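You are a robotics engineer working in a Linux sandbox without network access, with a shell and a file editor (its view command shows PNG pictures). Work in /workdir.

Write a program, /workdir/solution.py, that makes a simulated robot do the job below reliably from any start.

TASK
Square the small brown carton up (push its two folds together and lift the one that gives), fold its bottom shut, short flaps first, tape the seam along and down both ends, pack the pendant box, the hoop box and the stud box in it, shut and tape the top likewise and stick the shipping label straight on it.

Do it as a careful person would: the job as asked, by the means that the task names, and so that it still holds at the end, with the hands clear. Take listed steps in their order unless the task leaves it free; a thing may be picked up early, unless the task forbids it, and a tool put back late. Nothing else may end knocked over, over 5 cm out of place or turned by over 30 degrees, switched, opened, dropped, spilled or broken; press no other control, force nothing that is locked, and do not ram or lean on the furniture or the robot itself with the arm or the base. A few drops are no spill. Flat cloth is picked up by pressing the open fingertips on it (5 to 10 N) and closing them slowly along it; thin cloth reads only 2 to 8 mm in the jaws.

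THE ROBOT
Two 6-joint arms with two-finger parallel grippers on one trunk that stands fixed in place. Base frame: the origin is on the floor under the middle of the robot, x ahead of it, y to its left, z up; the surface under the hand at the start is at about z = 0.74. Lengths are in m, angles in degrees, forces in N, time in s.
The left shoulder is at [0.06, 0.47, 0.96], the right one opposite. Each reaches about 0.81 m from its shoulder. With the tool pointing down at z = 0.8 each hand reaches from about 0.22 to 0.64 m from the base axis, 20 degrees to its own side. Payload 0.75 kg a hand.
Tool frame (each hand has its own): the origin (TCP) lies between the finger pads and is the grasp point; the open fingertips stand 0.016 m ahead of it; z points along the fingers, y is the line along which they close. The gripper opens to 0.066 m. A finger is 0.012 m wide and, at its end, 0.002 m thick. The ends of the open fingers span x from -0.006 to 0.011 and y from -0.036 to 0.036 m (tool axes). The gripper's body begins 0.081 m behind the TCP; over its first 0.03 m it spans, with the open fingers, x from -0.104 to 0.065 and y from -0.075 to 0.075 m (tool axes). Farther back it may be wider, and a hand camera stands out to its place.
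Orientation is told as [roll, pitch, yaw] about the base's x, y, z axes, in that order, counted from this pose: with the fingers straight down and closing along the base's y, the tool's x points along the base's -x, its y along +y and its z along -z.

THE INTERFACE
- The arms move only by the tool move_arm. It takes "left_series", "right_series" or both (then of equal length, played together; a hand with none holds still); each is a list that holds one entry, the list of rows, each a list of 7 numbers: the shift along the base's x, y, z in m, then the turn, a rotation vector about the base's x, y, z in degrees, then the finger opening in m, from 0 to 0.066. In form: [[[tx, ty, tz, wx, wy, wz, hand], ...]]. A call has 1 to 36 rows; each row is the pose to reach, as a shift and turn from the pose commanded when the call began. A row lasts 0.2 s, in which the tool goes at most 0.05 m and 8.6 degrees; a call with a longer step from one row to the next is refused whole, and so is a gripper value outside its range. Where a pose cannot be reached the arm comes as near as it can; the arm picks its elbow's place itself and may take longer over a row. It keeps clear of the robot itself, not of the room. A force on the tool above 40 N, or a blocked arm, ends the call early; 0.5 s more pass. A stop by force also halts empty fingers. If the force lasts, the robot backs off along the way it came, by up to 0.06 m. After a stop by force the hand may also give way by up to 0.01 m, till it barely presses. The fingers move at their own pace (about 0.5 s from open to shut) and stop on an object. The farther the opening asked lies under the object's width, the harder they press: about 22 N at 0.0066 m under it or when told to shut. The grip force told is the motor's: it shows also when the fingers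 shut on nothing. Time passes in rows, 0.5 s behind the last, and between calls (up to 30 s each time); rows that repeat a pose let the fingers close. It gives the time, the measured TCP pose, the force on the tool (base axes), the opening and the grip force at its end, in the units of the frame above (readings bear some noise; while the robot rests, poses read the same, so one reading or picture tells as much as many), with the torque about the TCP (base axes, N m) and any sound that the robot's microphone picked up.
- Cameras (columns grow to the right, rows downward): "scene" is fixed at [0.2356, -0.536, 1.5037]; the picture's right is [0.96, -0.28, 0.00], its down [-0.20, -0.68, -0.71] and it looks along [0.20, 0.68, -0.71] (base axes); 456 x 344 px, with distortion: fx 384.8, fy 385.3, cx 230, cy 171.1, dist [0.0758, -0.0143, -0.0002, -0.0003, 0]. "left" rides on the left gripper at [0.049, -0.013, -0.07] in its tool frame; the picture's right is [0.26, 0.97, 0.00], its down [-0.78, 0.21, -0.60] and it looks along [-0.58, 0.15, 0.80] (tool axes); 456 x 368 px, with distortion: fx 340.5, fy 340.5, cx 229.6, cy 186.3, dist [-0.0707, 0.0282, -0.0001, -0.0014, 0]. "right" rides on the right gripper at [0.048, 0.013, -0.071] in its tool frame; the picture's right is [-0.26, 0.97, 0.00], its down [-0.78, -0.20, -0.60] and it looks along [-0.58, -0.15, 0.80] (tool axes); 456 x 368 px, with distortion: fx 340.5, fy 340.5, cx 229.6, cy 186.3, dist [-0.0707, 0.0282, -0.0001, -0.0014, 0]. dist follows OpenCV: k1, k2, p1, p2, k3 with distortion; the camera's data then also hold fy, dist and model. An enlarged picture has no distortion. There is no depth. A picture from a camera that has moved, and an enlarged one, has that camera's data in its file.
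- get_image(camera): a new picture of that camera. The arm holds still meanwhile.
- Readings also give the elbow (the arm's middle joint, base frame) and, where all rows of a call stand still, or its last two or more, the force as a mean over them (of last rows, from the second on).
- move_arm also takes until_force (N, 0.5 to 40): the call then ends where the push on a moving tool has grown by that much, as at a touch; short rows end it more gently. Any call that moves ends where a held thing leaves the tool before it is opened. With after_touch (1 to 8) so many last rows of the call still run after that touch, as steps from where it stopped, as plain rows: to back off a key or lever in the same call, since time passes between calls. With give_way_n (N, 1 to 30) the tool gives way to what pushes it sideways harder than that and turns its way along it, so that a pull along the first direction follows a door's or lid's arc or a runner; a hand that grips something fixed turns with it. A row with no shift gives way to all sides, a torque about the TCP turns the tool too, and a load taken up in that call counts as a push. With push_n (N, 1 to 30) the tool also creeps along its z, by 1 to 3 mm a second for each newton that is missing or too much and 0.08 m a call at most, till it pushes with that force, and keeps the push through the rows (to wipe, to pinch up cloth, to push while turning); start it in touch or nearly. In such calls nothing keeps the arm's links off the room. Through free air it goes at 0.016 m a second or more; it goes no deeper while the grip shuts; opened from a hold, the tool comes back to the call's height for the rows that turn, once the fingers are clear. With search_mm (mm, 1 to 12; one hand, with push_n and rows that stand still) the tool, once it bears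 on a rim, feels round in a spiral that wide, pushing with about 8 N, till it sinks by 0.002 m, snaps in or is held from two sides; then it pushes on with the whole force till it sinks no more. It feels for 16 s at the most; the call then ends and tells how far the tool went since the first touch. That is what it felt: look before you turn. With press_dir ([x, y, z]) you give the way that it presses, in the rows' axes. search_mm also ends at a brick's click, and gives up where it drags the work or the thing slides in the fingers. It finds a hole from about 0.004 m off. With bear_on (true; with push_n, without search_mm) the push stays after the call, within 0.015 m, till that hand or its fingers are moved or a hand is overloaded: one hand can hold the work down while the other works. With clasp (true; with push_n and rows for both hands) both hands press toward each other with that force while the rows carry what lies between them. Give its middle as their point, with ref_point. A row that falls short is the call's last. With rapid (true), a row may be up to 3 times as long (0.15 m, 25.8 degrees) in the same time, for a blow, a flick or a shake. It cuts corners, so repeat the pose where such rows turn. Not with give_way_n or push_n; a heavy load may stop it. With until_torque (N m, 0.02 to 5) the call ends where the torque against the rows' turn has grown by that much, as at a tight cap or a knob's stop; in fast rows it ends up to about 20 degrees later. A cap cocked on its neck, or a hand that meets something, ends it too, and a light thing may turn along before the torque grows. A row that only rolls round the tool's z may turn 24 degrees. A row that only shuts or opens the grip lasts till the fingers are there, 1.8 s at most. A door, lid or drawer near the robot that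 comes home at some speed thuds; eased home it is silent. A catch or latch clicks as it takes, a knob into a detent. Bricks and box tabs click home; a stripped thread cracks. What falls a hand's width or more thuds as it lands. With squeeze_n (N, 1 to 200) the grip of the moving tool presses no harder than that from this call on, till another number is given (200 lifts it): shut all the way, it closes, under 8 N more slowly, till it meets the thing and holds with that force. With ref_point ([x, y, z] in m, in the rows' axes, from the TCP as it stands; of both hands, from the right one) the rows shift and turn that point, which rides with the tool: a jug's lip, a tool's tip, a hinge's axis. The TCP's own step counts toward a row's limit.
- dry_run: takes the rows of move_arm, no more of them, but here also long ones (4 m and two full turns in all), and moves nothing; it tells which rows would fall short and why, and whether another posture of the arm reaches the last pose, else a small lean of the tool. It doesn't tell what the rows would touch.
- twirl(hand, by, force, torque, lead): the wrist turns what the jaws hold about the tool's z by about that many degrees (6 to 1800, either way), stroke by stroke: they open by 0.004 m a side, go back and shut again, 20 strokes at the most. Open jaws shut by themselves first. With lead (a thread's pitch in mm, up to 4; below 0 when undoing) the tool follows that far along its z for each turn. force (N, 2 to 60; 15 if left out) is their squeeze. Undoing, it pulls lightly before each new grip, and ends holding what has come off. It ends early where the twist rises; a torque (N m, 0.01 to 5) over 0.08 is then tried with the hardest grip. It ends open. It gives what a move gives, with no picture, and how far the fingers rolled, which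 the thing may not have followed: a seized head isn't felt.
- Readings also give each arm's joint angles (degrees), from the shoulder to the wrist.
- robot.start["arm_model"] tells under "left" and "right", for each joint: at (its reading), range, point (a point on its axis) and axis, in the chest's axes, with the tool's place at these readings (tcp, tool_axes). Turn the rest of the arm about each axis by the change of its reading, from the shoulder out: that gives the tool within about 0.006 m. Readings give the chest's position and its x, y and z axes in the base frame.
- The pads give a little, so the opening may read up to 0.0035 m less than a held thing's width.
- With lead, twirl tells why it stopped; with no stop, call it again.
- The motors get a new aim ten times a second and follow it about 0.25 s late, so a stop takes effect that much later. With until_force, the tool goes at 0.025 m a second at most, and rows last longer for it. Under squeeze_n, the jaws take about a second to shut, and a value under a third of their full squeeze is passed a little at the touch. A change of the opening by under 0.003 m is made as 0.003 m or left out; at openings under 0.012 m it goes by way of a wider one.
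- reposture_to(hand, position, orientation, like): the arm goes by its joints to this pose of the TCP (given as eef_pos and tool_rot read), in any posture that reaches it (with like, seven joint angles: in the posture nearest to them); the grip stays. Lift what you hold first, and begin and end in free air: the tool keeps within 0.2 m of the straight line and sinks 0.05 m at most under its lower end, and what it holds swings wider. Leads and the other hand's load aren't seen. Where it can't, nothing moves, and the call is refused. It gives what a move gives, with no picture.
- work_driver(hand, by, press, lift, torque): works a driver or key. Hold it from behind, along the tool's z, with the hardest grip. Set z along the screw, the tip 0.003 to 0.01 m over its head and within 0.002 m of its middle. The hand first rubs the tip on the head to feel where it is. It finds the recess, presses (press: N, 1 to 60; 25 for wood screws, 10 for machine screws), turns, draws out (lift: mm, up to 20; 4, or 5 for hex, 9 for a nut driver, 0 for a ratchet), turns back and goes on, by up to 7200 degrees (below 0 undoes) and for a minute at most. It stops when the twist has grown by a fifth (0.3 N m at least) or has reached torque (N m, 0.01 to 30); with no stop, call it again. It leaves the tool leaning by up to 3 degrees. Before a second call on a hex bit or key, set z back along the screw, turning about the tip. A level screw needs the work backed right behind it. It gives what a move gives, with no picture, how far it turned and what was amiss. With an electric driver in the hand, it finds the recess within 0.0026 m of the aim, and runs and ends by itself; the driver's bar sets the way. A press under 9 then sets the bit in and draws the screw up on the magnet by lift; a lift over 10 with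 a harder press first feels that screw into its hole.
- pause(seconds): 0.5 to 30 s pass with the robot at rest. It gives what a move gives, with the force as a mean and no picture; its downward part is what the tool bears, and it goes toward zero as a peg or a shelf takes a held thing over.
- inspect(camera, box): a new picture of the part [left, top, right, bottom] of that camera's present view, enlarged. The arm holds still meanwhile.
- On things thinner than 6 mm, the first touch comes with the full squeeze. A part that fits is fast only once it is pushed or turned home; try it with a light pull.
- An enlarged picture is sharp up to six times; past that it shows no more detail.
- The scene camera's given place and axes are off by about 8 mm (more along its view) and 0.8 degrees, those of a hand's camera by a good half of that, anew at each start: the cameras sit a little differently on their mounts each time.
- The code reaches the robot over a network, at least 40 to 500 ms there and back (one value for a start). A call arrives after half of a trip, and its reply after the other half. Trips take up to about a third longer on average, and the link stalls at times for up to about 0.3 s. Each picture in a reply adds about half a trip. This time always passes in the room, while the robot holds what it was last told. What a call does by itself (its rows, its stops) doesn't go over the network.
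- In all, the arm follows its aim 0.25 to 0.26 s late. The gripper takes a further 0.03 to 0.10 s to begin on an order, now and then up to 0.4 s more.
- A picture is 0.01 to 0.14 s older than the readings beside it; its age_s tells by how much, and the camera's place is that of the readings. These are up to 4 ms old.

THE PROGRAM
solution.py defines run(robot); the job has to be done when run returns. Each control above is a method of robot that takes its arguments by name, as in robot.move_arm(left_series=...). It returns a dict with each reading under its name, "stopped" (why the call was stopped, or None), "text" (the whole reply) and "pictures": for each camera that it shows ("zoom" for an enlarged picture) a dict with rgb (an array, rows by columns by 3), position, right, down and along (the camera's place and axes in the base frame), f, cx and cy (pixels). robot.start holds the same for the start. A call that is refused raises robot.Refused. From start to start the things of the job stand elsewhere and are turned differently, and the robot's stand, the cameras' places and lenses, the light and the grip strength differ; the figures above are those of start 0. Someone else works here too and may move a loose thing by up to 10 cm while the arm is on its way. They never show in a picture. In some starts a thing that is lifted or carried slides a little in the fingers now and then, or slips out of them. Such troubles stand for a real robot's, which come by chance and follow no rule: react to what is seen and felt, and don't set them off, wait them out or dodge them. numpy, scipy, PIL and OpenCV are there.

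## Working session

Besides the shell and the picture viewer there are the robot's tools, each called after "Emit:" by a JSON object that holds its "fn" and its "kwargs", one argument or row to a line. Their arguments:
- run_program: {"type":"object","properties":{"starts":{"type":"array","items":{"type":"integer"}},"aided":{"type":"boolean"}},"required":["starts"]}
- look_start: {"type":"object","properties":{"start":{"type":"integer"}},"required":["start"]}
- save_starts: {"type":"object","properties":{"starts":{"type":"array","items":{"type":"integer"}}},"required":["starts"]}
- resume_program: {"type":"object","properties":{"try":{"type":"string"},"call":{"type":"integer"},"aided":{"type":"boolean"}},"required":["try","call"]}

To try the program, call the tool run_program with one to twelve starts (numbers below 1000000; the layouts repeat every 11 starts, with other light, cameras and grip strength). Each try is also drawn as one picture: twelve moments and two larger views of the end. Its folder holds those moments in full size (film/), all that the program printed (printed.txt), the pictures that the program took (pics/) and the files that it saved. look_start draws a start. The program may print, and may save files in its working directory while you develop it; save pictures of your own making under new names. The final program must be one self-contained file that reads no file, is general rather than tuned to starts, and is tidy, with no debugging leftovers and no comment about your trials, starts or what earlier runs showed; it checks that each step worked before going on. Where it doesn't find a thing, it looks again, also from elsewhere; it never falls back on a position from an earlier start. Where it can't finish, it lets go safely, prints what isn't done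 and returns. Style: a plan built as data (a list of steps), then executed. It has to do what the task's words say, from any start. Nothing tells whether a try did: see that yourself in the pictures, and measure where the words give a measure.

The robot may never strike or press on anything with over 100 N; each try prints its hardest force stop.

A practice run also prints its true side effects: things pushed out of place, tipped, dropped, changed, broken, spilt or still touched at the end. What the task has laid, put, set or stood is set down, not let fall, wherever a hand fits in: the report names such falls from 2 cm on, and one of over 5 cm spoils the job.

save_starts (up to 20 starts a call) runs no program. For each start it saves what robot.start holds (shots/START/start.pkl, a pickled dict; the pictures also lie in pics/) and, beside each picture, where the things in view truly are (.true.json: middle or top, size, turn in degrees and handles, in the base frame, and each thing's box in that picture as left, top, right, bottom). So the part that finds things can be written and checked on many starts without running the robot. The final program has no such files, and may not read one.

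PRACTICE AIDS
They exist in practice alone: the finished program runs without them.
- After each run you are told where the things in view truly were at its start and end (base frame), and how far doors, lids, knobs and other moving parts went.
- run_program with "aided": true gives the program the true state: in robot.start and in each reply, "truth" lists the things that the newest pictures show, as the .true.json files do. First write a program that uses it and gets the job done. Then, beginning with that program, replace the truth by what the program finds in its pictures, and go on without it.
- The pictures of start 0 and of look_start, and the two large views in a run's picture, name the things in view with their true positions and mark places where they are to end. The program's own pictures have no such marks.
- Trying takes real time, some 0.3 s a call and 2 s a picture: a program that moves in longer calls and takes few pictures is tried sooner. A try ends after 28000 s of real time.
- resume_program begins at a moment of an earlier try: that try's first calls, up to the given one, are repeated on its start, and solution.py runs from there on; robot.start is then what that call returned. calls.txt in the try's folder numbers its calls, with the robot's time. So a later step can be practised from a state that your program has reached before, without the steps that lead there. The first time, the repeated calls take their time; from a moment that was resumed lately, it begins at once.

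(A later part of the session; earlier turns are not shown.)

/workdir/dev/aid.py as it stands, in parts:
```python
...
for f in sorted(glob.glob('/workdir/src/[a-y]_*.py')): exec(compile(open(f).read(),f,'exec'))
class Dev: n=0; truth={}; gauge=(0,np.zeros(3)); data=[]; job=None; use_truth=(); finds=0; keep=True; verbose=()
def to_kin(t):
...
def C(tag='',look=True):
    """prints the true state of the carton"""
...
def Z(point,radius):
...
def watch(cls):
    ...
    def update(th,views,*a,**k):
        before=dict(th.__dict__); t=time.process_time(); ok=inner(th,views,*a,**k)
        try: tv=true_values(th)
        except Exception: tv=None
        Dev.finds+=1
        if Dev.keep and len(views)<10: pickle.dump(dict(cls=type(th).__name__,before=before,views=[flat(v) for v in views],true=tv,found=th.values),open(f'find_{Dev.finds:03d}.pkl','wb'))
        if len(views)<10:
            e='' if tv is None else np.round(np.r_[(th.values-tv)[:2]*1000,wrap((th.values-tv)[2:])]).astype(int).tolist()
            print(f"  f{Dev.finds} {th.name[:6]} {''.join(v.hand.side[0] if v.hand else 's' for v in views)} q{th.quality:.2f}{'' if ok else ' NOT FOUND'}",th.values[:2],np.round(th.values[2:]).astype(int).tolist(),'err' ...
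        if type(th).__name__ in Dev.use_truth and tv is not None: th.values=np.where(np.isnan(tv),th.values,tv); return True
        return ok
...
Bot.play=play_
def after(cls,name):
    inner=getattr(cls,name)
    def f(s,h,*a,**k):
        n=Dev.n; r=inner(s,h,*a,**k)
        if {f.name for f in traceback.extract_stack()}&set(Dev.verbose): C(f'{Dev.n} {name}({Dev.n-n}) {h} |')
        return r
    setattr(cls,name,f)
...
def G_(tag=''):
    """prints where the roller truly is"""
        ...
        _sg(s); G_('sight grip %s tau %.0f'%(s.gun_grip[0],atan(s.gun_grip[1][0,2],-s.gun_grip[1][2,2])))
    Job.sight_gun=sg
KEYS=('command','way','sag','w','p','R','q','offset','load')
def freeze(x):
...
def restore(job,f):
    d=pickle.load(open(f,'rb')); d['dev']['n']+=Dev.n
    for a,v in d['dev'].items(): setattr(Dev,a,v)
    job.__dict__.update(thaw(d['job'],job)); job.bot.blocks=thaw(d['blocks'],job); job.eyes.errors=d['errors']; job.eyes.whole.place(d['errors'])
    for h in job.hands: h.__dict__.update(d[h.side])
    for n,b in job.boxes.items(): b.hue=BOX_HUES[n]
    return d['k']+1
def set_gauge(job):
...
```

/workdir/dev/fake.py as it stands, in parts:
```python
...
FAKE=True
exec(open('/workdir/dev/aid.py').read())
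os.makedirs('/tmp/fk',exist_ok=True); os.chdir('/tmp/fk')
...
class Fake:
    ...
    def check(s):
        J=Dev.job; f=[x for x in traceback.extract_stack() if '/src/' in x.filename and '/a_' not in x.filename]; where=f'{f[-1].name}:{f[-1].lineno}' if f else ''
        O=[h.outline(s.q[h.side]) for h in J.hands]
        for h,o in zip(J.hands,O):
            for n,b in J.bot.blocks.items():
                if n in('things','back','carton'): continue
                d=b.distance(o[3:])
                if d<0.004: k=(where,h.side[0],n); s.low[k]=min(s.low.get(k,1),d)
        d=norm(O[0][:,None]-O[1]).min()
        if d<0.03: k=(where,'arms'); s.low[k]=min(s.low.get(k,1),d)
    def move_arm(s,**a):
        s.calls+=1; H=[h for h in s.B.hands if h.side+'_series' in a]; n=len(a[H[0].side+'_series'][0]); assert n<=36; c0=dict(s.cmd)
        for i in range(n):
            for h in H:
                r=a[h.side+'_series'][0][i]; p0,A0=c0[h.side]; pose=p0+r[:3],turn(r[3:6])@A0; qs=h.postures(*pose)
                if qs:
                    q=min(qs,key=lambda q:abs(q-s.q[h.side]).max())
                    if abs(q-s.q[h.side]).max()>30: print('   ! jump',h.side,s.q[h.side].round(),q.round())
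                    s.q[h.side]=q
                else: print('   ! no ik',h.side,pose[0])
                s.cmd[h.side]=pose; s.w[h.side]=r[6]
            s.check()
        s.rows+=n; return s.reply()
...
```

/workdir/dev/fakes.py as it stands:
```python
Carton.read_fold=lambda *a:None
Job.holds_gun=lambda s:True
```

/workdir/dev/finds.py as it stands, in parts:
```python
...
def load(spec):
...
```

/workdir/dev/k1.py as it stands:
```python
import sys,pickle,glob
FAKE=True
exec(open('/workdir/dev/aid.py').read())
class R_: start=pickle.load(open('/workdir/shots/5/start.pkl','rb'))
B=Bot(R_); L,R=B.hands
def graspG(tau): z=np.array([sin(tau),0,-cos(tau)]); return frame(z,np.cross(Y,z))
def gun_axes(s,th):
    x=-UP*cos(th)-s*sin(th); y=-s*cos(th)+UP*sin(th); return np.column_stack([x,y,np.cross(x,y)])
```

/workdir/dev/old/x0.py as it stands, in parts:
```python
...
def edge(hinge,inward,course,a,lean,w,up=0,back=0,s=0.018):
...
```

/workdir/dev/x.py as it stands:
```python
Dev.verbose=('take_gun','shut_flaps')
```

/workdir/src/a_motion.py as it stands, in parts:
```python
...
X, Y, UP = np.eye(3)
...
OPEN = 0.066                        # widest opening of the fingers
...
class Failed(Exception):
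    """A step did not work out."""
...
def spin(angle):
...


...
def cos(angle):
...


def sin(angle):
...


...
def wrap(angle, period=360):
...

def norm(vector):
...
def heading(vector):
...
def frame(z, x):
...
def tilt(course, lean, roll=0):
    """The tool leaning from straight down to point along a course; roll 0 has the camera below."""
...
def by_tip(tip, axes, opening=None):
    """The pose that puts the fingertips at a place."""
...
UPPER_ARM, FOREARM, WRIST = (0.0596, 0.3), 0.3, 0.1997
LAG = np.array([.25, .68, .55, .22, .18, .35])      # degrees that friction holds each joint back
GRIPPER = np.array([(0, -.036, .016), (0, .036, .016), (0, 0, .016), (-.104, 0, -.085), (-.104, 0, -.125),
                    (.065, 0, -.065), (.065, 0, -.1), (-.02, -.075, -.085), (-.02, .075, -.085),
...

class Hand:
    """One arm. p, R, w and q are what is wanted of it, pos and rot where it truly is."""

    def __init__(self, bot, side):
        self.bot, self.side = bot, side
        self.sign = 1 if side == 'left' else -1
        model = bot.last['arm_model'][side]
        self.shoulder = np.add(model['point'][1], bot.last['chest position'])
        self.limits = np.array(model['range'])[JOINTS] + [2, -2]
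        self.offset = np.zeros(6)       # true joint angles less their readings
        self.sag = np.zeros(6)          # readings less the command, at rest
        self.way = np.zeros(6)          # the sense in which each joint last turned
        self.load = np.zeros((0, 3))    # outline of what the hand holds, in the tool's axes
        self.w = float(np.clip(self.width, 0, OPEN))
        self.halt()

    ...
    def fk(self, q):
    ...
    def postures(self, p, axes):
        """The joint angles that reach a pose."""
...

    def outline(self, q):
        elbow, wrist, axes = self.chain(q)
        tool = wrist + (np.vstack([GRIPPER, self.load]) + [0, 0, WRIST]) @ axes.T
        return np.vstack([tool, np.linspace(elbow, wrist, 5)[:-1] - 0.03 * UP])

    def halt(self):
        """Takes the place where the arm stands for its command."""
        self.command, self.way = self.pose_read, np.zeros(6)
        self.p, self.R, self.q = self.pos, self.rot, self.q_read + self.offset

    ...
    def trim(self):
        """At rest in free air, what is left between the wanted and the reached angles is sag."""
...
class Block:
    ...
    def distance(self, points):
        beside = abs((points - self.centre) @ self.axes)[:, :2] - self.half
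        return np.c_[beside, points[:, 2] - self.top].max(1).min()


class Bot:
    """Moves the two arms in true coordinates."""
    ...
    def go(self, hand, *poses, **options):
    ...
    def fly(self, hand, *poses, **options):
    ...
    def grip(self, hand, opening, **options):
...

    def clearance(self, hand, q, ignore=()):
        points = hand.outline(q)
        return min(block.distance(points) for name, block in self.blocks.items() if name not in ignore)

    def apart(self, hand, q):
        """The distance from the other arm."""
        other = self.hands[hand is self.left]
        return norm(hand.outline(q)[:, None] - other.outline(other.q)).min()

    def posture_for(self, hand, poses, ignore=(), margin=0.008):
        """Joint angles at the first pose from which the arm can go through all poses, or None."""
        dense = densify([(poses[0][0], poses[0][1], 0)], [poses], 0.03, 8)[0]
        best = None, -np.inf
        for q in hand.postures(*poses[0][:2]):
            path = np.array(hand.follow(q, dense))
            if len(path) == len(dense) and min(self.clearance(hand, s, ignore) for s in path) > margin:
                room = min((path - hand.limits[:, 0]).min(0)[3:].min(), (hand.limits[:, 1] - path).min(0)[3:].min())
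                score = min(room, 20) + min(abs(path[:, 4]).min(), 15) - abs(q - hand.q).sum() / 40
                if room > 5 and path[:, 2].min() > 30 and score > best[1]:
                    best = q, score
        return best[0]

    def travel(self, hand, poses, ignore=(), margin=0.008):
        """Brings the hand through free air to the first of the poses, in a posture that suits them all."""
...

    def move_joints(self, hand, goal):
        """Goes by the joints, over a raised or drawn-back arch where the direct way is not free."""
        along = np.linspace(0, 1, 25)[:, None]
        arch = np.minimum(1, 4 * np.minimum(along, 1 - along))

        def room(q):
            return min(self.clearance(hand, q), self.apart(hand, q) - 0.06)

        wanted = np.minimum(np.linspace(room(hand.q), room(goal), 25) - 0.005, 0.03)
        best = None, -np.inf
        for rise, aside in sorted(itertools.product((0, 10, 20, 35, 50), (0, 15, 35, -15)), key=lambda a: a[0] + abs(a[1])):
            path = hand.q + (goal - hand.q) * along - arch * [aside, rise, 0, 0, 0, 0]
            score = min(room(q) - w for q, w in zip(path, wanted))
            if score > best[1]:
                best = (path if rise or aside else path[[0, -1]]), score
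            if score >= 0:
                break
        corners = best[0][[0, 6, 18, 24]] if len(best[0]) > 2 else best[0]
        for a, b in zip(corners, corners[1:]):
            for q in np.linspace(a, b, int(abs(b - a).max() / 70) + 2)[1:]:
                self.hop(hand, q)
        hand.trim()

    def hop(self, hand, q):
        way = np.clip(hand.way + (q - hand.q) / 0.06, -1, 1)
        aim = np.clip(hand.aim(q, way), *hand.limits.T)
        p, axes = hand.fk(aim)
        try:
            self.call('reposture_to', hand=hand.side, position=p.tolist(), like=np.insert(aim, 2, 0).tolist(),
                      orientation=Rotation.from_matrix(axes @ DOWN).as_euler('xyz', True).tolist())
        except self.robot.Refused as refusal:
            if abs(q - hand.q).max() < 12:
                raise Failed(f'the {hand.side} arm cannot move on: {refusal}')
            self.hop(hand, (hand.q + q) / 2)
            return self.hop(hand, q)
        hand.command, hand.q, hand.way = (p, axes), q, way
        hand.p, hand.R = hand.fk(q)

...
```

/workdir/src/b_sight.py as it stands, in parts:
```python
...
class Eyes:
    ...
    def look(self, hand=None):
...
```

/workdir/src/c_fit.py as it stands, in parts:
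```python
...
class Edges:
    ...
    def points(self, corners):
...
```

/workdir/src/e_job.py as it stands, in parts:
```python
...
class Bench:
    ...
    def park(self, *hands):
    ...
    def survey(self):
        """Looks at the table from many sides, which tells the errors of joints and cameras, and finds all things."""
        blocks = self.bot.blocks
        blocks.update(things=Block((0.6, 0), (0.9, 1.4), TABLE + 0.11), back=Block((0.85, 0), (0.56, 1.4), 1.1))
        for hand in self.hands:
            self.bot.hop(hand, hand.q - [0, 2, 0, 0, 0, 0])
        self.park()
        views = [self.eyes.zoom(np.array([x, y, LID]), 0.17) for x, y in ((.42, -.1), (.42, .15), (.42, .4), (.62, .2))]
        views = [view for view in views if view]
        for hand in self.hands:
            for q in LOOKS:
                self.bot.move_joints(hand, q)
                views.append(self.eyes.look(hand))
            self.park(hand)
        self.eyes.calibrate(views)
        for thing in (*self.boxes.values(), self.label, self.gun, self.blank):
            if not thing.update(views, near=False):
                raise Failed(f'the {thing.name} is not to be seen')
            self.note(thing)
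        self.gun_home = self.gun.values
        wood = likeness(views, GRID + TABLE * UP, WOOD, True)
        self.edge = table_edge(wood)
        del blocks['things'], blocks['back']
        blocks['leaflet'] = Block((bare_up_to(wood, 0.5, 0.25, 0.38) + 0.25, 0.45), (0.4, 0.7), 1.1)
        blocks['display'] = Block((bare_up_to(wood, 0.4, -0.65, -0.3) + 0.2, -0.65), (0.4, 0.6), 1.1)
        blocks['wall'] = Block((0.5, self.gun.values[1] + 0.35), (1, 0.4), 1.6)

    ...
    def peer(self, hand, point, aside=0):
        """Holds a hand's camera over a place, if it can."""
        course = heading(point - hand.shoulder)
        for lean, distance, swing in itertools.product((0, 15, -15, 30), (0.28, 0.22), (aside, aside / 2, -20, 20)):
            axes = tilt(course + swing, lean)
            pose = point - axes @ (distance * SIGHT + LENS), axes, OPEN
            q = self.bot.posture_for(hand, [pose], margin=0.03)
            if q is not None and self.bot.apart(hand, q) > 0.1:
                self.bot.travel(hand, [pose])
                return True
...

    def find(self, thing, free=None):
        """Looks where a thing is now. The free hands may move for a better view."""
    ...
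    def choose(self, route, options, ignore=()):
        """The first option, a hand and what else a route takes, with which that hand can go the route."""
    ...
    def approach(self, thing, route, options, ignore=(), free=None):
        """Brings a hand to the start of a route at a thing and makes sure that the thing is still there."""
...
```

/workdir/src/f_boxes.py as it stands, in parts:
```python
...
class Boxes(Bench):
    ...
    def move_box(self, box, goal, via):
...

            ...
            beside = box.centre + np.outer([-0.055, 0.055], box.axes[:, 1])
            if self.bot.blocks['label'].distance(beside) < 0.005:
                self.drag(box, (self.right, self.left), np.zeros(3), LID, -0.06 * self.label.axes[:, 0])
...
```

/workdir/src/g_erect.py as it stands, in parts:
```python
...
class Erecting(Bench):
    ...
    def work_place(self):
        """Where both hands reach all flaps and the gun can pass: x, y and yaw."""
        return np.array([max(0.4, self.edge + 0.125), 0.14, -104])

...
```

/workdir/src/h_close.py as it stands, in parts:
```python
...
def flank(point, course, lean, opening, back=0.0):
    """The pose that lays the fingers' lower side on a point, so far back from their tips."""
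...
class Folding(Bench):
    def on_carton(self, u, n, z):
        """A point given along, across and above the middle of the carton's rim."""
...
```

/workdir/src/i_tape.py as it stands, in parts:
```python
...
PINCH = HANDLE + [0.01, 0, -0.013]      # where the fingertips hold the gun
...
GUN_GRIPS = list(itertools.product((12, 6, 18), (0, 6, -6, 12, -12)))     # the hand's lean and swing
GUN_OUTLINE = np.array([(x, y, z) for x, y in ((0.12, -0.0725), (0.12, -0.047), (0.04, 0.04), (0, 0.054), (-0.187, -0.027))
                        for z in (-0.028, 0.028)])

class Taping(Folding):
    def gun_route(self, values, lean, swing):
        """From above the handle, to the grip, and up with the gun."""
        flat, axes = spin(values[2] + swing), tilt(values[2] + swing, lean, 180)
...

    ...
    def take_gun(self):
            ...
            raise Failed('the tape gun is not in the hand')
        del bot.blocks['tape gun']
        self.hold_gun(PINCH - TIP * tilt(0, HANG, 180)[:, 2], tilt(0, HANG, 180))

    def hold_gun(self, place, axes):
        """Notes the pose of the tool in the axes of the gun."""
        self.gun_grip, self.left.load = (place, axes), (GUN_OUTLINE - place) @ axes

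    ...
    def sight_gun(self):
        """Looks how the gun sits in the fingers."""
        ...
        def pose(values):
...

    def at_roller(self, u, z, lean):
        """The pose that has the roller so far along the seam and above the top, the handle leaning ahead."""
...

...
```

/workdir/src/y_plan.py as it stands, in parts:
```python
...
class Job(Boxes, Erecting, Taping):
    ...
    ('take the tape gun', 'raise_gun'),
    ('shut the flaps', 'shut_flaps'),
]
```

```bash
cd /workdir; python3 - <<'E'
p='/workdir/src/a_motion.py'; s=open(p).read()
s=s.replace('''GRIPPER = np''','''STIFFNESS = np.array([43, 265, 227, 10.4, 37, 10.4])     # N m for each radian
GRIPPER = np''')
s=s.replace('''    def outline(self, q):''','''    def pressing(self, pose, force, point):
        """The pose to aim at, so that the soft arm stands at a pose and pushes with a force at a point."""
        q = min(self.postures(*pose[:2]), key=lambda q: abs(q - self.q).max(), default=None)
        if q is None:
            return pose
        lever = (point - pose[0]) @ pose[1]
        moved = np.array([p + axes @ lever for p, axes in map(self.fk, q + np.degrees(np.eye(6) / 1000))])
        return (*self.fk(q + np.degrees(1000 * (moved - point) @ force / STIFFNESS)), *pose[2:])

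    def outline(self, q):''')
open(p,'w').write(s)
p='/workdir/src/i_tape.py'; s=open(p).read()
a=s.index('    def at_roller'); 
s=s[:a]+'''    def at_roller(self, u, z, lean, inward=0.0, down=0.0):
        """The pose that has the roller so far along the seam and above the top, the handle leaning ahead,
        and the roller pushing toward the left and down with those forces."""
        along = self.carton.axes[:, 0]
        axes = frame(-self.carton.axes[:, 1], sin(lean) * along - cos(lean) * UP)
        roller, force = self.on_carton(u, 0, z + 1.5 * CARD), -inward * along - down * UP
        bend = np.cross(axes @ (ROLLER - PINCH), force) @ axes[:, 2] / GRIP_STIFFNESS
        axes = axes @ spin(bend)
        return self.left.pressing((roller + axes @ (self.gun_grip[0] - ROLLER), axes @ self.gun_grip[1]), force, roller)

    def raise_gun(self):
        """Brings the gun upright to the carton's right end."""
        self.bot.move_joints(self.left, np.r_[self.left.q[0], -20, 122, 0, 70, self.left.q[5]])
        self.bot.travel(self.left, [self.at_roller(0.14, 0, 10), self.at_roller(0.135, -0.04, 8)], ['carton'])
        self.sight_gun()

    def shut_flaps(self):
        """A finger lies across both long flaps and holds them shut."""
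        bot, right = self.bot, self.right

        def route(hand, swing):
            return [flank(self.on_carton(0.015, n, z), self.carton.values[2] + 90 + swing, lean, 0) for n, z, lean in
                    ((0.02, 0.11, 80), (0.045, 0.065, 80), (0.035, 0.035, 75), (0.022, 0.012, 68), (0.018, 0.006, 66))]

        _, poses = self.approach(self.carton, route, [(right, swing) for swing in (10, 20, 30, 40)], free=())
        bot.go(right, *poses[1:-1], right.pressing(poses[-1], -14 * UP, self.on_carton(0.015, 0.018, 0.006)), step=0.008, swing=3)
        self.watch(90, 90, (60, 90), (60, 90))

    def roll(self, *stops):
        self.bot.go(self.left, *[self.at_roller(*stop) for stop in stops], step=0.007, swing=2.5)

    def start_tape(self):
        """Sticks the tape's end on the right wall and rolls up over the edge."""
        self.bot.fly(self.left, self.at_roller(0.135, -0.04, 8), step=0.01)
        self.bot.fly(self.left, self.at_roller(0.128, -0.04, 8))
        self.roll((WALL, -0.04, 8, 4))
        self.roll((WALL, -0.004, 8, 4))
        self.roll((0.112, 0.012, 9, 2), (0.1, 0.018, 10))
        self.roll((0.096, RADIUS, 12, 0, 10))
        self.roll((0.06, RADIUS, 20, 0, 10))

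    def run_tape(self):
        """Rolls along the seam, while the right hand changes over to hold the carton against the push at the far end."""
        bot, right, (u, n, _) = self.bot, self.right, self.carton.axes.T
        away = right.R[:, 2] * [1, 1, 0]
        bot.go(right, (right.pos + 0.012 * UP, right.rot), (right.pos + 0.02 * UP - 0.1 * away + 0.02 * u,), step=0.012)
        self.roll((-0.06, RADIUS, 24, 0, 10))
        path = [by_tip(self.on_carton(along, 0, z), tilt(heading(-u), 55, 180), OPEN) for along, z in ((0.15, 0), (0.125, -0.03), (0.104, -0.03))]
        bot.travel(right, path, ['carton', 'label'])
        bot.fly(right, path[1], step=0.012)
        bot.go(right, path[2], step=0.005)
        self.roll((-0.085, RADIUS, 40, 0, 6), (-0.1, RADIUS, 58, 0, 4))
        self.roll((-0.112, 0.007, 61, -1.5, 2.5), (-WALL, -0.004, 63, -3))
        self.roll((-WALL, -0.045, 63, -4))
        self.roll((-WALL, -0.045, 52, -4))
        self.roll((-WALL, -0.045, 38, -4))
        bot.fly(self.left, self.at_roller(-0.15, -0.04, 42), self.at_roller(-0.19, 0.03, 42), step=0.012)
        bot.fly(right, path[0])
        self.park(right)

    def lay_gun(self):
        """Lays the gun down where it was, nose first."""
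        bot, left = self.bot, self.left
        option = self.choose(lambda _, *grip: self.gun_route(self.gun_home, *grip)[::-1], [(left, *grip) for grip in GUN_GRIPS], ['table'])
        above, *arch = self.gun_route(self.gun_home, *option[1:])
        goal = bot.posture_for(left, [*arch[::-1], above], ['table'])
        bot.move_joints(left, np.r_[goal[0], -20, 122, 0, 70, goal[5]])
        bot.move_joints(left, goal)
        bot.go(left, *arch[-2::-1], step=0.008)
        bot.grip(left, 0.05)
        left.load = np.zeros((0, 3))
        bot.fly(left, above, step=0.015)
        self.park(left)
        self.find(self.gun)
'''
s=s.replace('''GUN_OUTLINE =''','''GRIP_STIFFNESS = 0.14                   # N m for each degree that the gun bends in the fingers
RADIUS = 0.0125                         # of the roller
WALL = HALF_LONG + CARD + RADIUS
GUN_OUTLINE =''')
s=s.replace("def gun_route(self, values, lean, swing):\n        \"\"\"From above the handle, to the grip, and up with the gun.\"\"\"","def gun_route(self, values, lean, swing):\n        \"\"\"From above the handle, to the grip, and up with the gun.\"\"\"")
open(p,'w').write(s)
p='/workdir/src/y_plan.py'; s=open(p).read()
s=s.replace("""'shut_flaps'),
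""","""'shut_flaps'),
    ('tape', 'start_tape'),
    ('tape', 'run_tape'),
    ('lay the tape gun down', 'lay_gun'),
""")
open(p,'w').write(s)
p='/workdir/src/g_erect.py'; s=open(p).read()
s=s.replace("0.125), 0.14, -104]","0.125), 0.165, -104]")
open(p,'w').write(s)
p='/workdir/dev/aid.py'; s=open(p).read()
s=s.replace("""    Job.sight_gun=sg
""","""    Job.sight_gun=sg; _roll=Job.roll
    def roll(s,*a):
        _roll(s,*a)
        if 'roll' in Dev.show and 'FAKE' not in globals(): Z(s.on_carton(a[-1][0]*.8,0,0),0.13); s.eyes.look(s.left); G_(f'{Dev.n} {np.round(a[-1],3)} F {s.left.force.round()}'); C()
    Job.roll=roll
""").replace("verbose=()","verbose=(); show=()")
s=s.replace("e='' if tv is None else np.round(np.r_[(th.values-tv)[:2]*1000,wrap((th.values-tv)[2:])])","e='' if tv is None else np.round(np.nan_to_num(np.r_[(th.values-tv)[:2]*1000,wrap((th.values-tv)[2:])]))")
open(p,'w').write(s)
E
cat >> dev/fakes.py <<'E'
_h=Job.hold_short_flaps
def h_(s): _h(s); s.carton.values=s.carton.values+np.r_[-.005,float(os.environ.get('DY',-.035)),2,0,0,0,0,0]
Job.hold_short_flaps=h_
E
echo "Dev.verbose=('shut_flaps',); Dev.show=('roll',)" > dev/x.py; python3 dev/fake.py 1 2 3 5 9 ; DY=0 python3 dev/fake.py 2 5;  DY=-.065 python3 dev/fake.py 5
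```

```text
-- 1 edge 0.200 tip [ 0.492 -0.114] leaflet 0.62 display 0.44
   hold_short_flaps {'hold_short_flaps:61 arms': 19, 'hold_short_flaps:62 arms': 20}
   shut_flaps {'approach:121 arms': 29}
   start_tape {'roll:96 arms': 12}
   run_tape {'run_tape:112 arms': 23}
   lay_gun {'lay_gun:135 l table': -115, 'lay_gun:136 l table': -115}
   calls 245 rows 728 pics 62 3s
-- 2 edge 0.290 tip [ 0.574 -0.08 ] leaflet 0.62 display 0.53
   stand_up {'both:97 l tape gun': 3, 'clasp:119 l tape gun': 3}
   hold_short_flaps {'hold_short_flaps:61 arms': 20, 'hold_short_flaps:62 arms': 20}
   fold_long_flaps {'fold_long_flaps:83 arms': 30}
   start_tape {'roll:96 arms': 11}
   run_tape {'run_tape:112 arms': 23}
   lay_gun {'lay_gun:135 l table': -122, 'lay_gun:136 l table': -122}
   calls 267 rows 784 pics 66 3s
-- 3 edge 0.230 tip [ 0.564 -0.036] leaflet 0.62 display 0.47
   hold_short_flaps {'hold_short_flaps:61 arms': 19, 'hold_short_flaps:62 arms': 20}
   raise_gun {'raise_gun:79 l leaflet': -5}
   start_tape {'roll:96 arms': 12}
   run_tape {'run_tape:112 arms': 23}
STOP ('lay_gun',) TypeError("'NoneType' object is not subscriptable") i_tape.py:131
   calls 259 rows 776 pics 64 3s
-- 5 edge 0.180 tip [ 0.468 -0.05 ] leaflet 0.62 display 0.44
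   hold_short_flaps {'hold_short_flaps:61 arms': 19, 'hold_short_flaps:62 arms': 20}
   shut_flaps {'approach:121 arms': 29}
   start_tape {'roll:96 arms': 12}
   run_tape {'run_tape:112 arms': 23}
   lay_gun {'lay_gun:135 l table': -115, 'lay_gun:136 l table': -115}
   calls 255 rows 775 pics 66 3s
-- 9 edge 0.225 tip [0.613 0.084] leaflet 0.62 display 0.47
   hold_short_flaps {'hold_short_flaps:61 arms': 19, 'hold_short_flaps:62 arms': 20}
   start_tape {'roll:96 arms': 12}
   run_tape {'run_tape:112 arms': 23}
   lay_gun {'lay_gun:135 l table': -121, 'lay_gun:136 l table': -121}
   calls 253 rows 747 pics 60 3s
-- 2 edge 0.290 tip [ 0.574 -0.08 ] leaflet 0.62 display 0.53
   stand_up {'both:97 l tape gun': 3, 'clasp:119 l tape gun': 3}
   hold_short_flaps {'hold_short_flaps:61 arms': 20, 'hold_short_flaps:62 arms': 20}
   fold_long_flaps {'fold_long_flaps:83 arms': 10}
   shut_flaps {'shut_flaps:92 arms': 18}
   start_tape {'start_tape:100 arms': 15, 'start_tape:101 arms': 24, 'roll:96 arms': 16}
   run_tape {'run_tape:112 arms': 13}
   lay_gun {'lay_gun:135 l table': -122, 'lay_gun:136 l table': -122}
   calls 267 rows 783 pics 66 2s
-- 5 edge 0.180 tip [ 0.468 -0.05 ] leaflet 0.62 display 0.44
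   hold_short_flaps {'hold_short_flaps:61 arms': 19, 'hold_short_flaps:62 arms': 20}
   fold_long_flaps {'fold_long_flaps:83 arms': 15}
   shut_flaps {'shut_flaps:92 arms': 17}
   start_tape {'start_tape:100 arms': 15, 'start_tape:101 arms': 25, 'roll:96 arms': 16}
   run_tape {'run_tape:112 arms': 13}
   lay_gun {'lay_gun:135 l table': -115, 'lay_gun:136 l table': -115}
   calls 257 rows 773 pics 66 2s
-- 5 edge 0.180 tip [ 0.468 -0.05 ] leaflet 0.62 display 0.44
   hold_short_flaps {'hold_short_flaps:61 arms': 19, 'hold_short_flaps:62 arms': 20}
   shut_flaps {'approach:121 arms': 25}
   start_tape {'roll:96 arms': 19}
   run_tape {'run_tape:112 arms': 25}
   lay_gun {'lay_gun:135 l table': -115, 'lay_gun:136 l table': -115}
   calls 256 rows 774 pics 65 2s
```

```bash
cd /workdir; python3 - <<'E'
p='/workdir/src/i_tape.py'; s=open(p).read()
a=s.index('    def lay_gun')
s=s[:a]+'''    def lay_gun(self):
        """Lays the gun down where it was, nose first."""
        bot, left, ((above, *arch), posture) = self.bot, self.left, self.gun_taken
        bot.move_joints(left, np.r_[posture[0], -20, 122, 0, 70, posture[5]])
        bot.move_joints(left, posture)
        left.load = np.zeros((0, 3))
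        bot.go(left, *arch[-2::-1], step=0.008)
        bot.grip(left, 0.05)
        bot.fly(left, above, step=0.015)
        self.park(left)
        self.find(self.gun)
'''
s=s.replace('''        del bot.blocks['tape gun']
''','''        del bot.blocks['tape gun']
        self.gun_taken = poses, left.q
''')
open(p,'w').write(s)
p='/workdir/src/e_job.py'; s=open(p).read()
s=s.replace("        self.gun_home = self.gun.values\n","")
open(p,'w').write(s)
E
python3 dev/fake.py 3 8| grep -v "hold_short\|fold_long"
```

```text
-- 3 edge 0.230 tip [ 0.564 -0.036] leaflet 0.62 display 0.47
   raise_gun {'raise_gun:80 l leaflet': -5}
   start_tape {'roll:97 arms': 12}
   run_tape {'run_tape:113 arms': 23}
   lay_gun {'lay_gun:132 l leaflet': -51}
   calls 268 rows 803 pics 66 3s
-- 8 edge 0.200 tip [0.536 0.04 ] leaflet 0.62 display 0.44
   start_tape {'roll:97 arms': 12}
   run_tape {'run_tape:113 arms': 23}
   calls 266 rows 787 pics 65 2s
```

Emit:
{"fn": "resume_program", "kwargs": {
  "try": "077_start16",
  "call": 331,
  "aided": true
}}

```text
start 16: the program ran to its end; ended at 503 s after 34 calls; force stops 1, the hardest at 41 N; side effects: none; picture: runs/078_start16/film.png
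truly, at the start (base frame, m): pendant box middle [0.284, -0.09, 0.757], turned -120.0 degrees; small brown carton inside top [0.28, 0.275, 0.818], turned -90.0 degrees; hoop box middle [0.411, -0.108, 0.757], turned -144.0 degrees; stud box middle [0.503, 0.13, 0.757], turned 129.0 degrees; shipping label middle [0.513, -0.05, 0.815], turned -90.0 degrees; small brown carton left top flap middle [0.4, 0.3, 0.748], turned to 0.0 degrees (shut 90.0, open 0.0); small brown carton front top flap middle [0.404, 0.275, 0.742], turned to 0.0 degrees (shut 90.0, open 0.0); small brown carton left wall middle [0.32, 0.3, 0.748], turned to 2.0 degrees (shut 90.0, open 0.0); small brown carton left bottom flap middle [0.24, 0.3, 0.748], turned to 0.0 degrees (shut 90.0, open 0.0); small brown carton back top flap middle [0.404, 0.125, 0.751], turned to 0.0 degrees (shut 90.0, open 0.0); red tape gun middle [0.354, 0.504, 0.769], turned 10.0 degrees; small brown carton back wall middle [0.32, 0.125, 0.751], turned to 178.0 degrees (shut 90.0, open 0.0); small brown carton right top flap middle [0.4, 0.1, 0.744], turned to -0.0 degrees (shut 90.0, open 0.0); small brown carton right wall middle [0.32, 0.1, 0.744], turned to 2.0 degrees (shut 90.0, open 0.0); small brown carton back bottom flap middle [0.236, 0.125, 0.751], turned to 0.0 degrees (shut 90.0, open 0.0); leaflet middle [0.689, 0.28, 0.873], turned -90.0 degrees
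truly, at the end (base frame, m): small brown carton middle [0.369, 0.262, 0.861], turned -123.0 degrees; pendant box middle [0.296, -0.595, 0.757], turned -89.0 degrees; small brown carton inside top [0.433, 0.22, 0.901], turned -123.0 degrees; hoop box middle [0.297, -0.488, 0.757], turned -89.0 degrees; stud box middle [0.297, -0.378, 0.757], turned 92.0 degrees; shipping label middle [0.513, -0.05, 0.815], turned -90.0 degrees; label feeder middle [0.551, -0.05, 0.777], turned -90.0 degrees; small brown carton right bottom flap middle [0.398, 0.167, 0.905], turned to 86.7 degrees (shut 90.0, open 0.0); small brown carton right wall middle [0.377, 0.135, 0.861], turned to 89.8 degrees (shut 90.0, open 0.0); small brown carton back bottom flap middle [0.479, 0.189, 0.939], turned to 34.1 degrees (shut 90.0, open 0.0); small brown carton back wall middle [0.497, 0.177, 0.861], turned to 90.2 degrees (shut 90.0, open 0.0); red tape gun middle [0.358, 0.039, 0.827], turned 157.0 degrees; small brown carton front bottom flap middle [0.393, 0.246, 0.932], turned to 49.1 degrees (shut 90.0, open 0.0); small brown carton back top flap middle [0.497, 0.178, 0.778], turned to 1.0 degrees (shut 90.0, open 0.0); small brown carton right top flap middle [0.377, 0.135, 0.782], turned to -0.0 degrees (shut 90.0, open 0.0); small brown carton left bottom flap middle [0.468, 0.273, 0.905], turned to 87.0 degrees (shut 90.0, open 0.0)
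truly, parts that move: small brown carton left top flap turns from 90 (shut) to 0 (open) degrees: 0 at the start, 0 to 0 on the way, 0 at the end; small brown carton front top flap turns from 90 (shut) to 0 (open) degrees: 0 at the start, -1.8 to 3.1 on the way, 0.8 at the end; small brown carton left wall turns from 90 (shut) to 0 (open) degrees: 2 at the start, 2 to 90 on the way, 89.8 at the end; small brown carton left bottom flap turns from 90 (shut) to 0 (open) degrees: 0 at the start, 0 to 93.9 on the way, 87 at the end; small brown carton back top flap turns from 90 (shut) to 0 (open) degrees: 0 at the start, -0.4 to 4.8 on the way, 1 at the end; small brown carton back wall turns from 90 (shut) to 0 (open) degrees: 178 at the start, 90 to 178 on the way, 90.2 at the end; small brown carton right top flap turns from 90 (shut) to 0 (open) degrees: -0 at the start, -0 to -0 on the way, -0 at the end; small brown carton right wall turns from 90 (shut) to 0 (open) degrees: 2 at the start, 2 to 90 on the way, 89.8 at the end
resumed 077_start16/mark_08_45 0.06
  f27 tape g s q0.75 [0.39  0.517] [10] err [1, 0, 1] 0s
== 9 ('take_gun',) done: call 346 t 478
   sight grip [-0.077 -0.027 -0.001] tau 52 roller [137   5  -2] err [-4 -6 -3] [-2  1  2] th 9 age 0
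== 10 ('raise_gun',) done: call 356 t 491
   # 359 stopped (right hand): the force on the tool passed its limit at 41 N (the readings are from after the stop) (hand on the other arm
  f28 carton s q0.59 [0.401 0.126] [-106, 89, 88, 87, 51, 34] err [2, 2, -2, 0, 1, 0, 1, 0] 0s
   # 361 the right wrist leant on something, up to 12 N
   # 361 stopped (right hand): the arm was blocked; the commanded pose is now the measured one
  f29 carton s q0.68 [0.434 0.217] [-124, 90, 89, 88, 50, 31] err [6, 7, 2, 0, 2, 1, 1, -3] 1s
STOP ('shut_flaps',) Failed('no hand gets at the carton') i_tape.py:92 e_job.py:126
  c [0.432 0.217 0.861] yaw -124 phi 90 bB:34 fB:49 lB:87 rB:87
```

```bash
cd /workdir; python3 - <<'E'
p='/workdir/src/a_motion.py'; s=open(p).read()
a=s.index('GRIPPER = np'); b=s.index('class Hand:')
s=s[:a]+'''# Balls that fill the hand, in the tool's axes: x, y, z and radius. The first six move with the fingers.
GRIPPER = np.array([(0, 0, .008, .008), (0, 0, .008, .008), (.004, -.006, -.025, .014), (.004, .006, -.025, .014),
                    (.008, -.012, -.055, .02), (.008, .012, -.055, .02), (0, -.055, -.091, .024), (0, .055, -.091, .024),
                    (0, 0, -.1, .035), (.046, 0, -.082, .022), (-.095, 0, -.118, .026), (-.055, 0, -.135, .022),
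                    (0, 0, -.15, .036), (0, 0, -.2, .04)])
NOTHING = np.zeros((0, 4))


'''+s[b:]
s=s.replace("self.load = np.zeros((0, 3))    # outline of what the hand holds, in the tool's axes","self.load = NOTHING             # balls that fill what the hand holds")
a=s.index('    def outline(self, q):'); b=s.index('    def halt(self):')
s=s[:a]+'''    def balls(self, q):
        """Balls that fill the forearm, the hand and its load: their middles for each row of joint angles, and radii."""
        q = np.atleast_2d(q) * [-self.sign, 1, 1, -self.sign, 1, -self.sign]
        upper, fore = (Rotation.from_euler('ZY', np.c_[q[:, 0], bend], True) for bend in (q[:, 1], q[:, 1] + q[:, 2]))
        elbow = self.shoulder + upper.apply([UPPER_ARM[0], 0, UPPER_ARM[1]])
        arm = elbow[:, None] + fore.apply(UP)[:, None] * np.linspace(0, FOREARM, 7)[:, None]
        held = np.vstack([GRIPPER, self.load]) + [0, 0, WRIST, 0]
        held[:6, 1] += np.tile([-0.5, 0.5], 3) * self.width
        axes = (fore * Rotation.from_euler('ZYZ', q[:, 3:], True)).as_matrix()
        hand = arm[:, -1:] + held[:, :3] @ axes.transpose(0, 2, 1)
        return np.concatenate([hand, arm[:, :-1]], 1), np.r_[held[:, 3], [0.035] * 6]

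'''+s[b:]
s=s.replace('''        beside = abs((points - self.centre) @ self.axes)[:, :2] - self.half
        return np.c_[beside, points[:, 2] - self.top].max(1).min()
''','''        beside = abs((points - self.centre) @ self.axes)[..., :2] - self.half
        return np.maximum(beside.max(-1), points[..., 2] - self.top)
''')
a=s.index('    def clearance('); b=s.index('    def posture_for(')
s=s[:a]+'''    def clearance(self, hand, q, ignore=()):
        """For each row of joint angles, the distance from the things round the arm."""
        middles, radii = hand.balls(q)
        return np.min([block.distance(middles) - radii for name, block in self.blocks.items() if name not in ignore], (0, 2))

    def apart(self, hand, q):
        """For each row of joint angles, the distance from the other arm."""
        other = self.hands[hand is self.left]
        (middles, radii), (others, their_radii) = hand.balls(q), other.balls(other.q)
        return (norm(middles[:, :, None] - others) - radii[:, None] - their_radii).min((1, 2))

'''+s[b:]
s=s.replace("min(self.clearance(hand, s, ignore) for s in path) > margin","self.clearance(hand, path, ignore).min() > margin")
a=s.index('    def move_joints('); b=s.index('    def hop(')
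s=s[:a]+'''    def move_joints(self, hand, goal):
        """Goes by the joints, and by way of two other postures where the direct way is not free."""
        def room(q):
            return np.minimum(self.clearance(hand, q), self.apart(hand, q) - 0.01)

        def score(corners):
            path = np.vstack([np.linspace(a, b, int(abs(b - a).max() / 4) + 2) for a, b in zip(corners, corners[1:])])
            near_ends = [left + abs(path - end).max(1) / 1500 for left, end in zip(at_ends, corners[[0, -1]])]
            short = (room(path) - np.min(near_ends, 0).clip(max=0.03)).min()
            return min(short, 0) - abs(np.diff(corners, axis=0) * [1, 1, 1, 0.4, 0.6, 0.3]).sum() / 40000, short

        at_ends, chance = room([hand.q, goal]) - 0.004, np.random.default_rng(0)
        best = np.array([hand.q, goal])
        result = score(best)
        if result[1] < 0:
            best = np.linspace(hand.q, goal, 4)
            for number in range(900):
                corners = (np.linspace(hand.q, goal, 4) if number < 150 else best).copy()
                corners[1:3] += chance.normal(0, 1, (2, 6)) * [20, 20, 20, 30, 25, 30] * chance.choice([0.15, 0.4, 1.2])
                corners[1:3] = np.clip(corners[1:3], np.r_[-60, -60, 30, hand.limits[3:, 0] + 6], np.r_[110, 60, 150, hand.limits[3:, 1] - 6])
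                result, best = max((result, best), (score(corners), corners), key=lambda pair: pair[0])
                if number > 300 and result[1] >= 0:
                    break
        if result[1] < -0.018:
            raise Failed(f'the {hand.side} arm finds no free way')
        for a, b in zip(best, best[1:]):
            for q in np.linspace(a, b, int(abs(b - a).max() / 70) + 2)[1:]:
                self.hop(hand, q)
        hand.trim()

'''+s[b:]
open(p,'w').write(s)
p='/workdir/src/e_job.py'; s=open(p).read()
s=s.replace("self.bot.apart(hand, q) > 0.1","self.bot.apart(hand, q)[0] > 0.05")
open(p,'w').write(s)
p='/workdir/src/f_boxes.py'; s=open(p).read()
s=s.replace(".distance(beside) < 0.005",".distance(beside).min() < 0.005")
open(p,'w').write(s)
p='/workdir/src/i_tape.py'; s=open(p).read()
a=s.index('GUN_OUTLINE ='); b=s.index('class Taping')
s=s[:a]+'''GUN_BALLS = np.array([(0, 0, 0, .06), (.06, -.04, 0, .032), (.105, -.057, -.014, .019), (.105, -.057, .014, .019),
                      *[(x, -.027, 0, .018) for x in (-.08, -.11, -.14, -.172)]])


'''+s[b:]
s=s.replace("(GUN_OUTLINE - place) @ axes","np.c_[(GUN_BALLS[:, :3] - place) @ axes, GUN_BALLS[:, 3]]").replace("left.load = np.zeros((0, 3))","left.load = NOTHING")
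s=s.replace("        self.bot.move_joints(self.left, np.r_[self.left.q[0], -20, 122, 0, 70, self.left.q[5]])\n","").replace("        bot.move_joints(left, np.r_[posture[0], -20, 122, 0, 70, posture[5]])\n","")
open(p,'w').write(s)
p='/workdir/dev/fake.py'; s=open(p).read()
a=s.index("        O=[h.outline"); b=s.index("    def move_arm")
s=s[:a]+'''        O=[h.balls(s.q[h.side]) for h in J.hands]
        for h,(o,r) in zip(J.hands,O):
            for n,b in J.bot.blocks.items():
                if n in('things','back','carton'): continue
                d=(b.distance(o[0])-r)[4:].min()
                if d<0.004: k=(where,h.side[0],n); s.low[k]=min(s.low.get(k,1),d)
        D=norm(O[0][0][0][:,None]-O[1][0][0])-O[0][1][:,None]-O[1][1]; d=D.min()
        if d<0.005: k=(where,'arms %d-%d'%np.unravel_index(D.argmin(),D.shape)); s.low[k]=min(s.low.get(k,1),d)
'''+s[b:]
s=s.replace("s.w[h.side]=r[6]","s.w[h.side]=max(r[6],0.022*(len(h.load)>0))")
open(p,'w').write(s)
p='/workdir/dev/aid.py'; s=open(p).read()
s=s.replace("    for h in job.hands: h.__dict__.update(d[h.side])","    for h in job.hands:\n        h.__dict__.update(d[h.side])\n        if not len(h.load): h.load=NOTHING")
s=s.replace("def after(cls,name):","""_hop=Bot.hop; _mj=Bot.move_joints
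def mj(s,h,goal):
    n=Dev.n; t=time.process_time(); q=h.q; _mj(s,h,goal)
    if time.process_time()-t>0.3 and 'plan' in Dev.show: print('   plan',[f.name for f in traceback.extract_stack() if '/src/' in f.filename][:2],h.side,q.round(),goal.round(),Dev.n-n,'hops %.1fs'%(time.process_time()-t))
Bot.move_joints=mj
def after(cls,name):""")
open(p,'w').write(s)
E
echo "Dev.verbose=('shut_flaps',); Dev.show=('roll','plan')" > dev/x.py;  DY=-.065 python3 dev/fake.py 5; sed -i "s/,'plan'//" dev/x.py;  python3 dev/fake.py 0 1 2 3 4 6 7 8 9 10
```

```text
-- 5    plan ['survey'] left [  25.    4.   96.    9.   57. -117.] [   6.   17.   97. -108.  -88. -146.] 4 hops 0.5s
   plan ['survey'] left [   6.   17.   97. -108.  -88. -146.] [  6.  -2. 140. 101.  69.  16.] 5 hops 0.6s
   plan ['survey'] right [  25.    4.   96.    9.   57. -117.] [   6.   17.   97. -108.  -88. -146.] 4 hops 0.5s
   plan ['survey'] right [   6.   17.   97. -108.  -88. -146.] [  6.  -2. 140. 101.  69.  16.] 5 hops 0.6s
edge 0.180 tip [ 0.468 -0.05 ] leaflet 0.62 display 0.44
   plan ['clear_boxes', 'move_box'] right [  0. -40. 135.   0.  75.   0.] [ 59.  19. 106.   0.  55.  -1.] 3 hops 0.4s
   plan ['clear_boxes', 'move_box'] right [ -29.   -1.  136.    0.   45. -119.] [47. 29. 88.  0. 62. 12.] 4 hops 0.6s
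   plan ['clear_boxes', 'move_box'] right [  0. -40. 135.   0.  75.   0.] [ 61.  34.  80.   0.  66. -29.] 3 hops 0.5s
   plan ['stand_up', 'clasp'] right [ 39.  -5. 112.  14.  64.  34.] [ 37.  33. 141. 142.  85. -86.] 3 hops 0.6s
   stand_up {'clasp:119 l tape gun': -7}
   plan ['hold_short_flaps', 'travel'] left [  2.  17. 100.  67.  91.  61.] [41. 16. 77. -5. 78. 28.] 3 hops 0.4s
   plan ['fold_long_flaps', 'travel'] right [ 49.  16. 110. 124.  32.  44.] [ 87.  35.  83.  82. -71. 119.] 3 hops 0.5s
   plan ['fold_long_flaps', 'park'] right [ 87.  34.  83.  85. -69. 118.] [  0. -40. 135.   0.  75.   0.] 3 hops 0.6s
   plan ['raise_gun', 'travel'] left [   1.  -11.  132.   -3.   48. -168.] [ 67.  29.  49. -28.  72.  61.] 7 hops 1.1s
   plan ['shut_flaps', 'approach'] right [  0. -40. 135.   0.  75.   0.] [ 76.  54.  42. -81.  77. -86.] 5 hops 0.7s
   start_tape {'roll:96 arms 17-7': -5, 'roll:96 arms 17-5': -15}
   plan ['run_tape', 'travel'] right [ 82.  51.  61. -54.  75. -75.] [  43.   17.  115.  -86.  -28. -116.] 3 hops 0.6s
   plan ['run_tape', 'park'] right [  43.   17.  115.  -86.  -28. -116.] [  0. -40. 135.   0.  75.   0.] 4 hops 0.6s
   run_tape {'run_tape:112 arms 17-5': -18, 'run_tape:112 arms 17-3': -11}
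   calls 260 rows 774 pics 65 10s
-- 0 edge 0.245 tip [ 0.491 -0.066] leaflet 0.62 display 0.49
   stand_up {'clasp:119 l tape gun': 0}
   raise_gun {'raise_gun:80 l leaflet': -3}
   start_tape {'roll:96 arms 17-7': -17, 'roll:96 arms 17-5': -20}
   run_tape {'run_tape:112 arms 17-5': -19, 'run_tape:112 arms 17-3': -15}
   lay_gun {'lay_gun:130 l leaflet': -2}
   calls 254 rows 761 pics 64 10s
-- 1 edge 0.200 tip [ 0.492 -0.114] leaflet 0.62 display 0.44
   stand_up {'clasp:119 l tape gun': -5}
   start_tape {'roll:96 arms 17-7': -18, 'roll:96 arms 17-5': -20}
   run_tape {'run_tape:112 arms 17-5': -19, 'run_tape:112 arms 17-3': -15}
   calls 253 rows 731 pics 62 10s
-- 2 edge 0.290 tip [ 0.574 -0.08 ] leaflet 0.62 display 0.53
   stand_up {'both:97 l tape gun': -16, 'clasp:119 l tape gun': -16}
   start_tape {'roll:96 arms 17-7': -17, 'roll:96 arms 17-5': -20}
   run_tape {'run_tape:112 arms 17-5': -18, 'run_tape:112 arms 17-3': -15}
   calls 267 rows 784 pics 66 11s
-- 3 edge 0.230 tip [ 0.564 -0.036] leaflet 0.62 display 0.47
   stand_up {'clasp:119 l tape gun': 3}
   raise_gun {'raise_gun:80 l leaflet': -35}
   start_tape {'roll:96 arms 17-7': -17, 'roll:96 arms 17-5': -20}
   run_tape {'run_tape:112 arms 17-5': -19, 'run_tape:112 arms 17-3': -15}
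   lay_gun {'lay_gun:130 l leaflet': -42}
   calls 272 rows 803 pics 66 11s
-- 4 edge 0.200 tip [0.55  0.062] leaflet 0.62 display 0.44
   start_tape {'roll:96 arms 17-7': -18, 'roll:96 arms 17-5': -20}
   run_tape {'run_tape:112 arms 17-5': -19, 'run_tape:112 arms 17-3': -15}
   calls 280 rows 799 pics 69 12s
-- 6 edge 0.265 tip [ 0.579 -0.072] leaflet 0.62 display 0.51
   stand_up {'both:97 l tape gun': 1, 'clasp:119 l tape gun': -12}
   start_tape {'roll:96 arms 17-7': -17, 'roll:96 arms 17-5': -20}
   run_tape {'run_tape:112 arms 17-5': -19, 'run_tape:112 arms 17-3': -15}
   calls 258 rows 751 pics 63 16s
-- 7 edge 0.200 tip [ 0.518 -0.05 ] leaflet 0.62 display 0.44
   stand_up {'clasp:119 l tape gun': -9}
   start_tape {'roll:96 arms 17-7': -18, 'roll:96 arms 17-5': -20}
   run_tape {'run_tape:112 arms 17-5': -19, 'run_tape:112 arms 17-3': -15}
   calls 269 rows 778 pics 65 13s
-- 8 edge 0.200 tip [0.536 0.04 ] leaflet 0.62 display 0.44
   start_tape {'roll:96 arms 17-7': -18, 'roll:96 arms 17-5': -20}
   run_tape {'run_tape:112 arms 17-5': -19, 'run_tape:112 arms 17-3': -15}
   calls 270 rows 787 pics 65 11s
-- 9 edge 0.225 tip [0.613 0.084] leaflet 0.62 display 0.47
   start_tape {'roll:96 arms 17-7': -17, 'roll:96 arms 17-5': -20}
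   run_tape {'run_tape:112 arms 17-5': -19, 'run_tape:112 arms 17-3': -15}
   calls 259 rows 749 pics 60 11s
-- 10 edge 0.200 tip [ 0.527 -0.006] leaflet 0.62 display 0.44
STOP ('clear_boxes',) Failed('no hand gets at the hoop box') f_boxes.py:64 f_boxes.py:43 e_job.py:126
   calls 54 rows 0 pics 25 3s
```

```bash
cd /workdir; cat > /tmp/a.py <<'E'
exec(open('/workdir/dev/k1.py').read())
import json
for t in json.load(open(sorted(glob.glob('/workdir/shots/10/pics/*scene.true.json'))[0]))['things']:
    if 'box' in t['name'] or 'leaf' in t['name']: print(t['name'],t['centre'],t['yaw'],t.get('size'))
E
python3 /tmp/a.py; cat dev/lay.py; python3 dev/lay.py | cut -c1-220
```

```text
pendant box [0.347, 0.066, 0.757] 19.0 [0.09, 0.055, 0.034]
hoop box [0.242, -0.111, 0.757] -96.0 [0.09, 0.055, 0.034]
stud box [0.395, -0.042, 0.757] -25.0 [0.09, 0.055, 0.034]
import json,glob,numpy as np
for k in range(11):
    T={}
    for f in sorted(glob.glob(f'shots/{k}/pics/*.true.json')):
        for t in json.load(open(f))['things']: T[t['name'].replace('small brown ','')]=t
    s=f'{k}: '
    for n,t in T.items():
        if n.startswith('carton') and n!='carton inside' or n.startswith('goal'): continue
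        c=t.get('centre',t.get('top'))
        s+=f"{n.split()[0][:5]}{n.split()[-1][:1]}({c[0]:.2f},{c[1]:.2f},{t.get('yaw',0):.0f}) "
    print(s)
    if k==7: print({n:(t.get('size')) for n,t in T.items() if 'size' in t})
0: pendab(0.34,-0.16,95) cartoi(0.48,0.29,-123) hoopb(0.34,-0.03,-151) studb(0.44,-0.15,72) shippl(0.54,-0.06,-85) labelf(0.57,-0.06,-85) 
1: pendab(0.27,-0.02,99) cartoi(0.38,0.25,-82) hoopb(0.38,-0.13,-95) studb(0.27,-0.16,151) shippl(0.54,-0.10,-77) labelf(0.57,-0.10,-77) 
2: pendab(0.48,-0.17,6) cartoi(0.41,0.23,-64) hoopb(0.35,0.02,-90) studb(0.54,-0.06,-76) shippl(0.62,-0.08,-91) labelf(0.66,-0.08,-91) 
3: pendab(0.30,-0.07,21) cartoi(0.49,0.29,-127) hoopb(0.43,-0.07,-76) studb(0.53,-0.07,97) shippl(0.61,-0.04,-96) 
4: pendab(0.44,0.08,13) cartoi(0.39,0.39,-127) hoopb(0.29,-0.03,49) studb(0.48,-0.11,145) shippl(0.59,0.05,-101) redg(0.40,0.60,10) blackp(0.51,-0.21,-90) 
5: pendab(0.28,-0.09,-120) cartoi(0.28,0.28,-90) hoopb(0.41,-0.11,-145) studb(0.50,0.13,129) shippl(0.51,-0.05,-90) labelf(0.55,-0.05,-90) coppep(0.53,-0.32,-90) 
6: pendab(0.33,-0.15,-89) cartoi(0.46,0.24,-84) hoopb(0.52,-0.03,5) studb(0.41,-0.19,-104) shippl(0.62,-0.08,-106) blackp(0.56,-0.32,-90) goldp(0.59,-0.32,-90) 
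7: pendab(0.26,-0.04,0) cartoi(0.33,0.28,-90) hoopb(0.55,0.08,-180) studb(0.41,-0.15,34) shippl(0.56,-0.05,-90) 
{'pendant box': [0.09, 0.055, 0.034], 'carton inside': [0.188, 0.138], 'hoop box': [0.09, 0.055, 0.034], 'stud box': [0.09, 0.055, 0.034], 'shipping label': [0.06, 0.09, 0.0]}
8: pendab(0.27,0.06,78) cartoi(0.35,0.36,-97) hoopb(0.38,-0.04,11) studb(0.58,0.18,-147) shippl(0.58,0.04,-86) 
9: pendab(0.39,0.04,-158) cartoi(0.35,0.35,-92) hoopb(0.36,-0.09,152) studb(0.54,-0.01,48) shippl(0.66,0.08,-90) 
10: pendab(0.35,0.07,19) cartoi(0.29,0.18,8) hoopb(0.24,-0.11,-96) studb(0.40,-0.04,-25) shippl(0.57,-0.02,-106) blackp(0.46,-0.32,-90) labelf(0.61,-0.03,-106) redg(0.35,0.50,10) 
```

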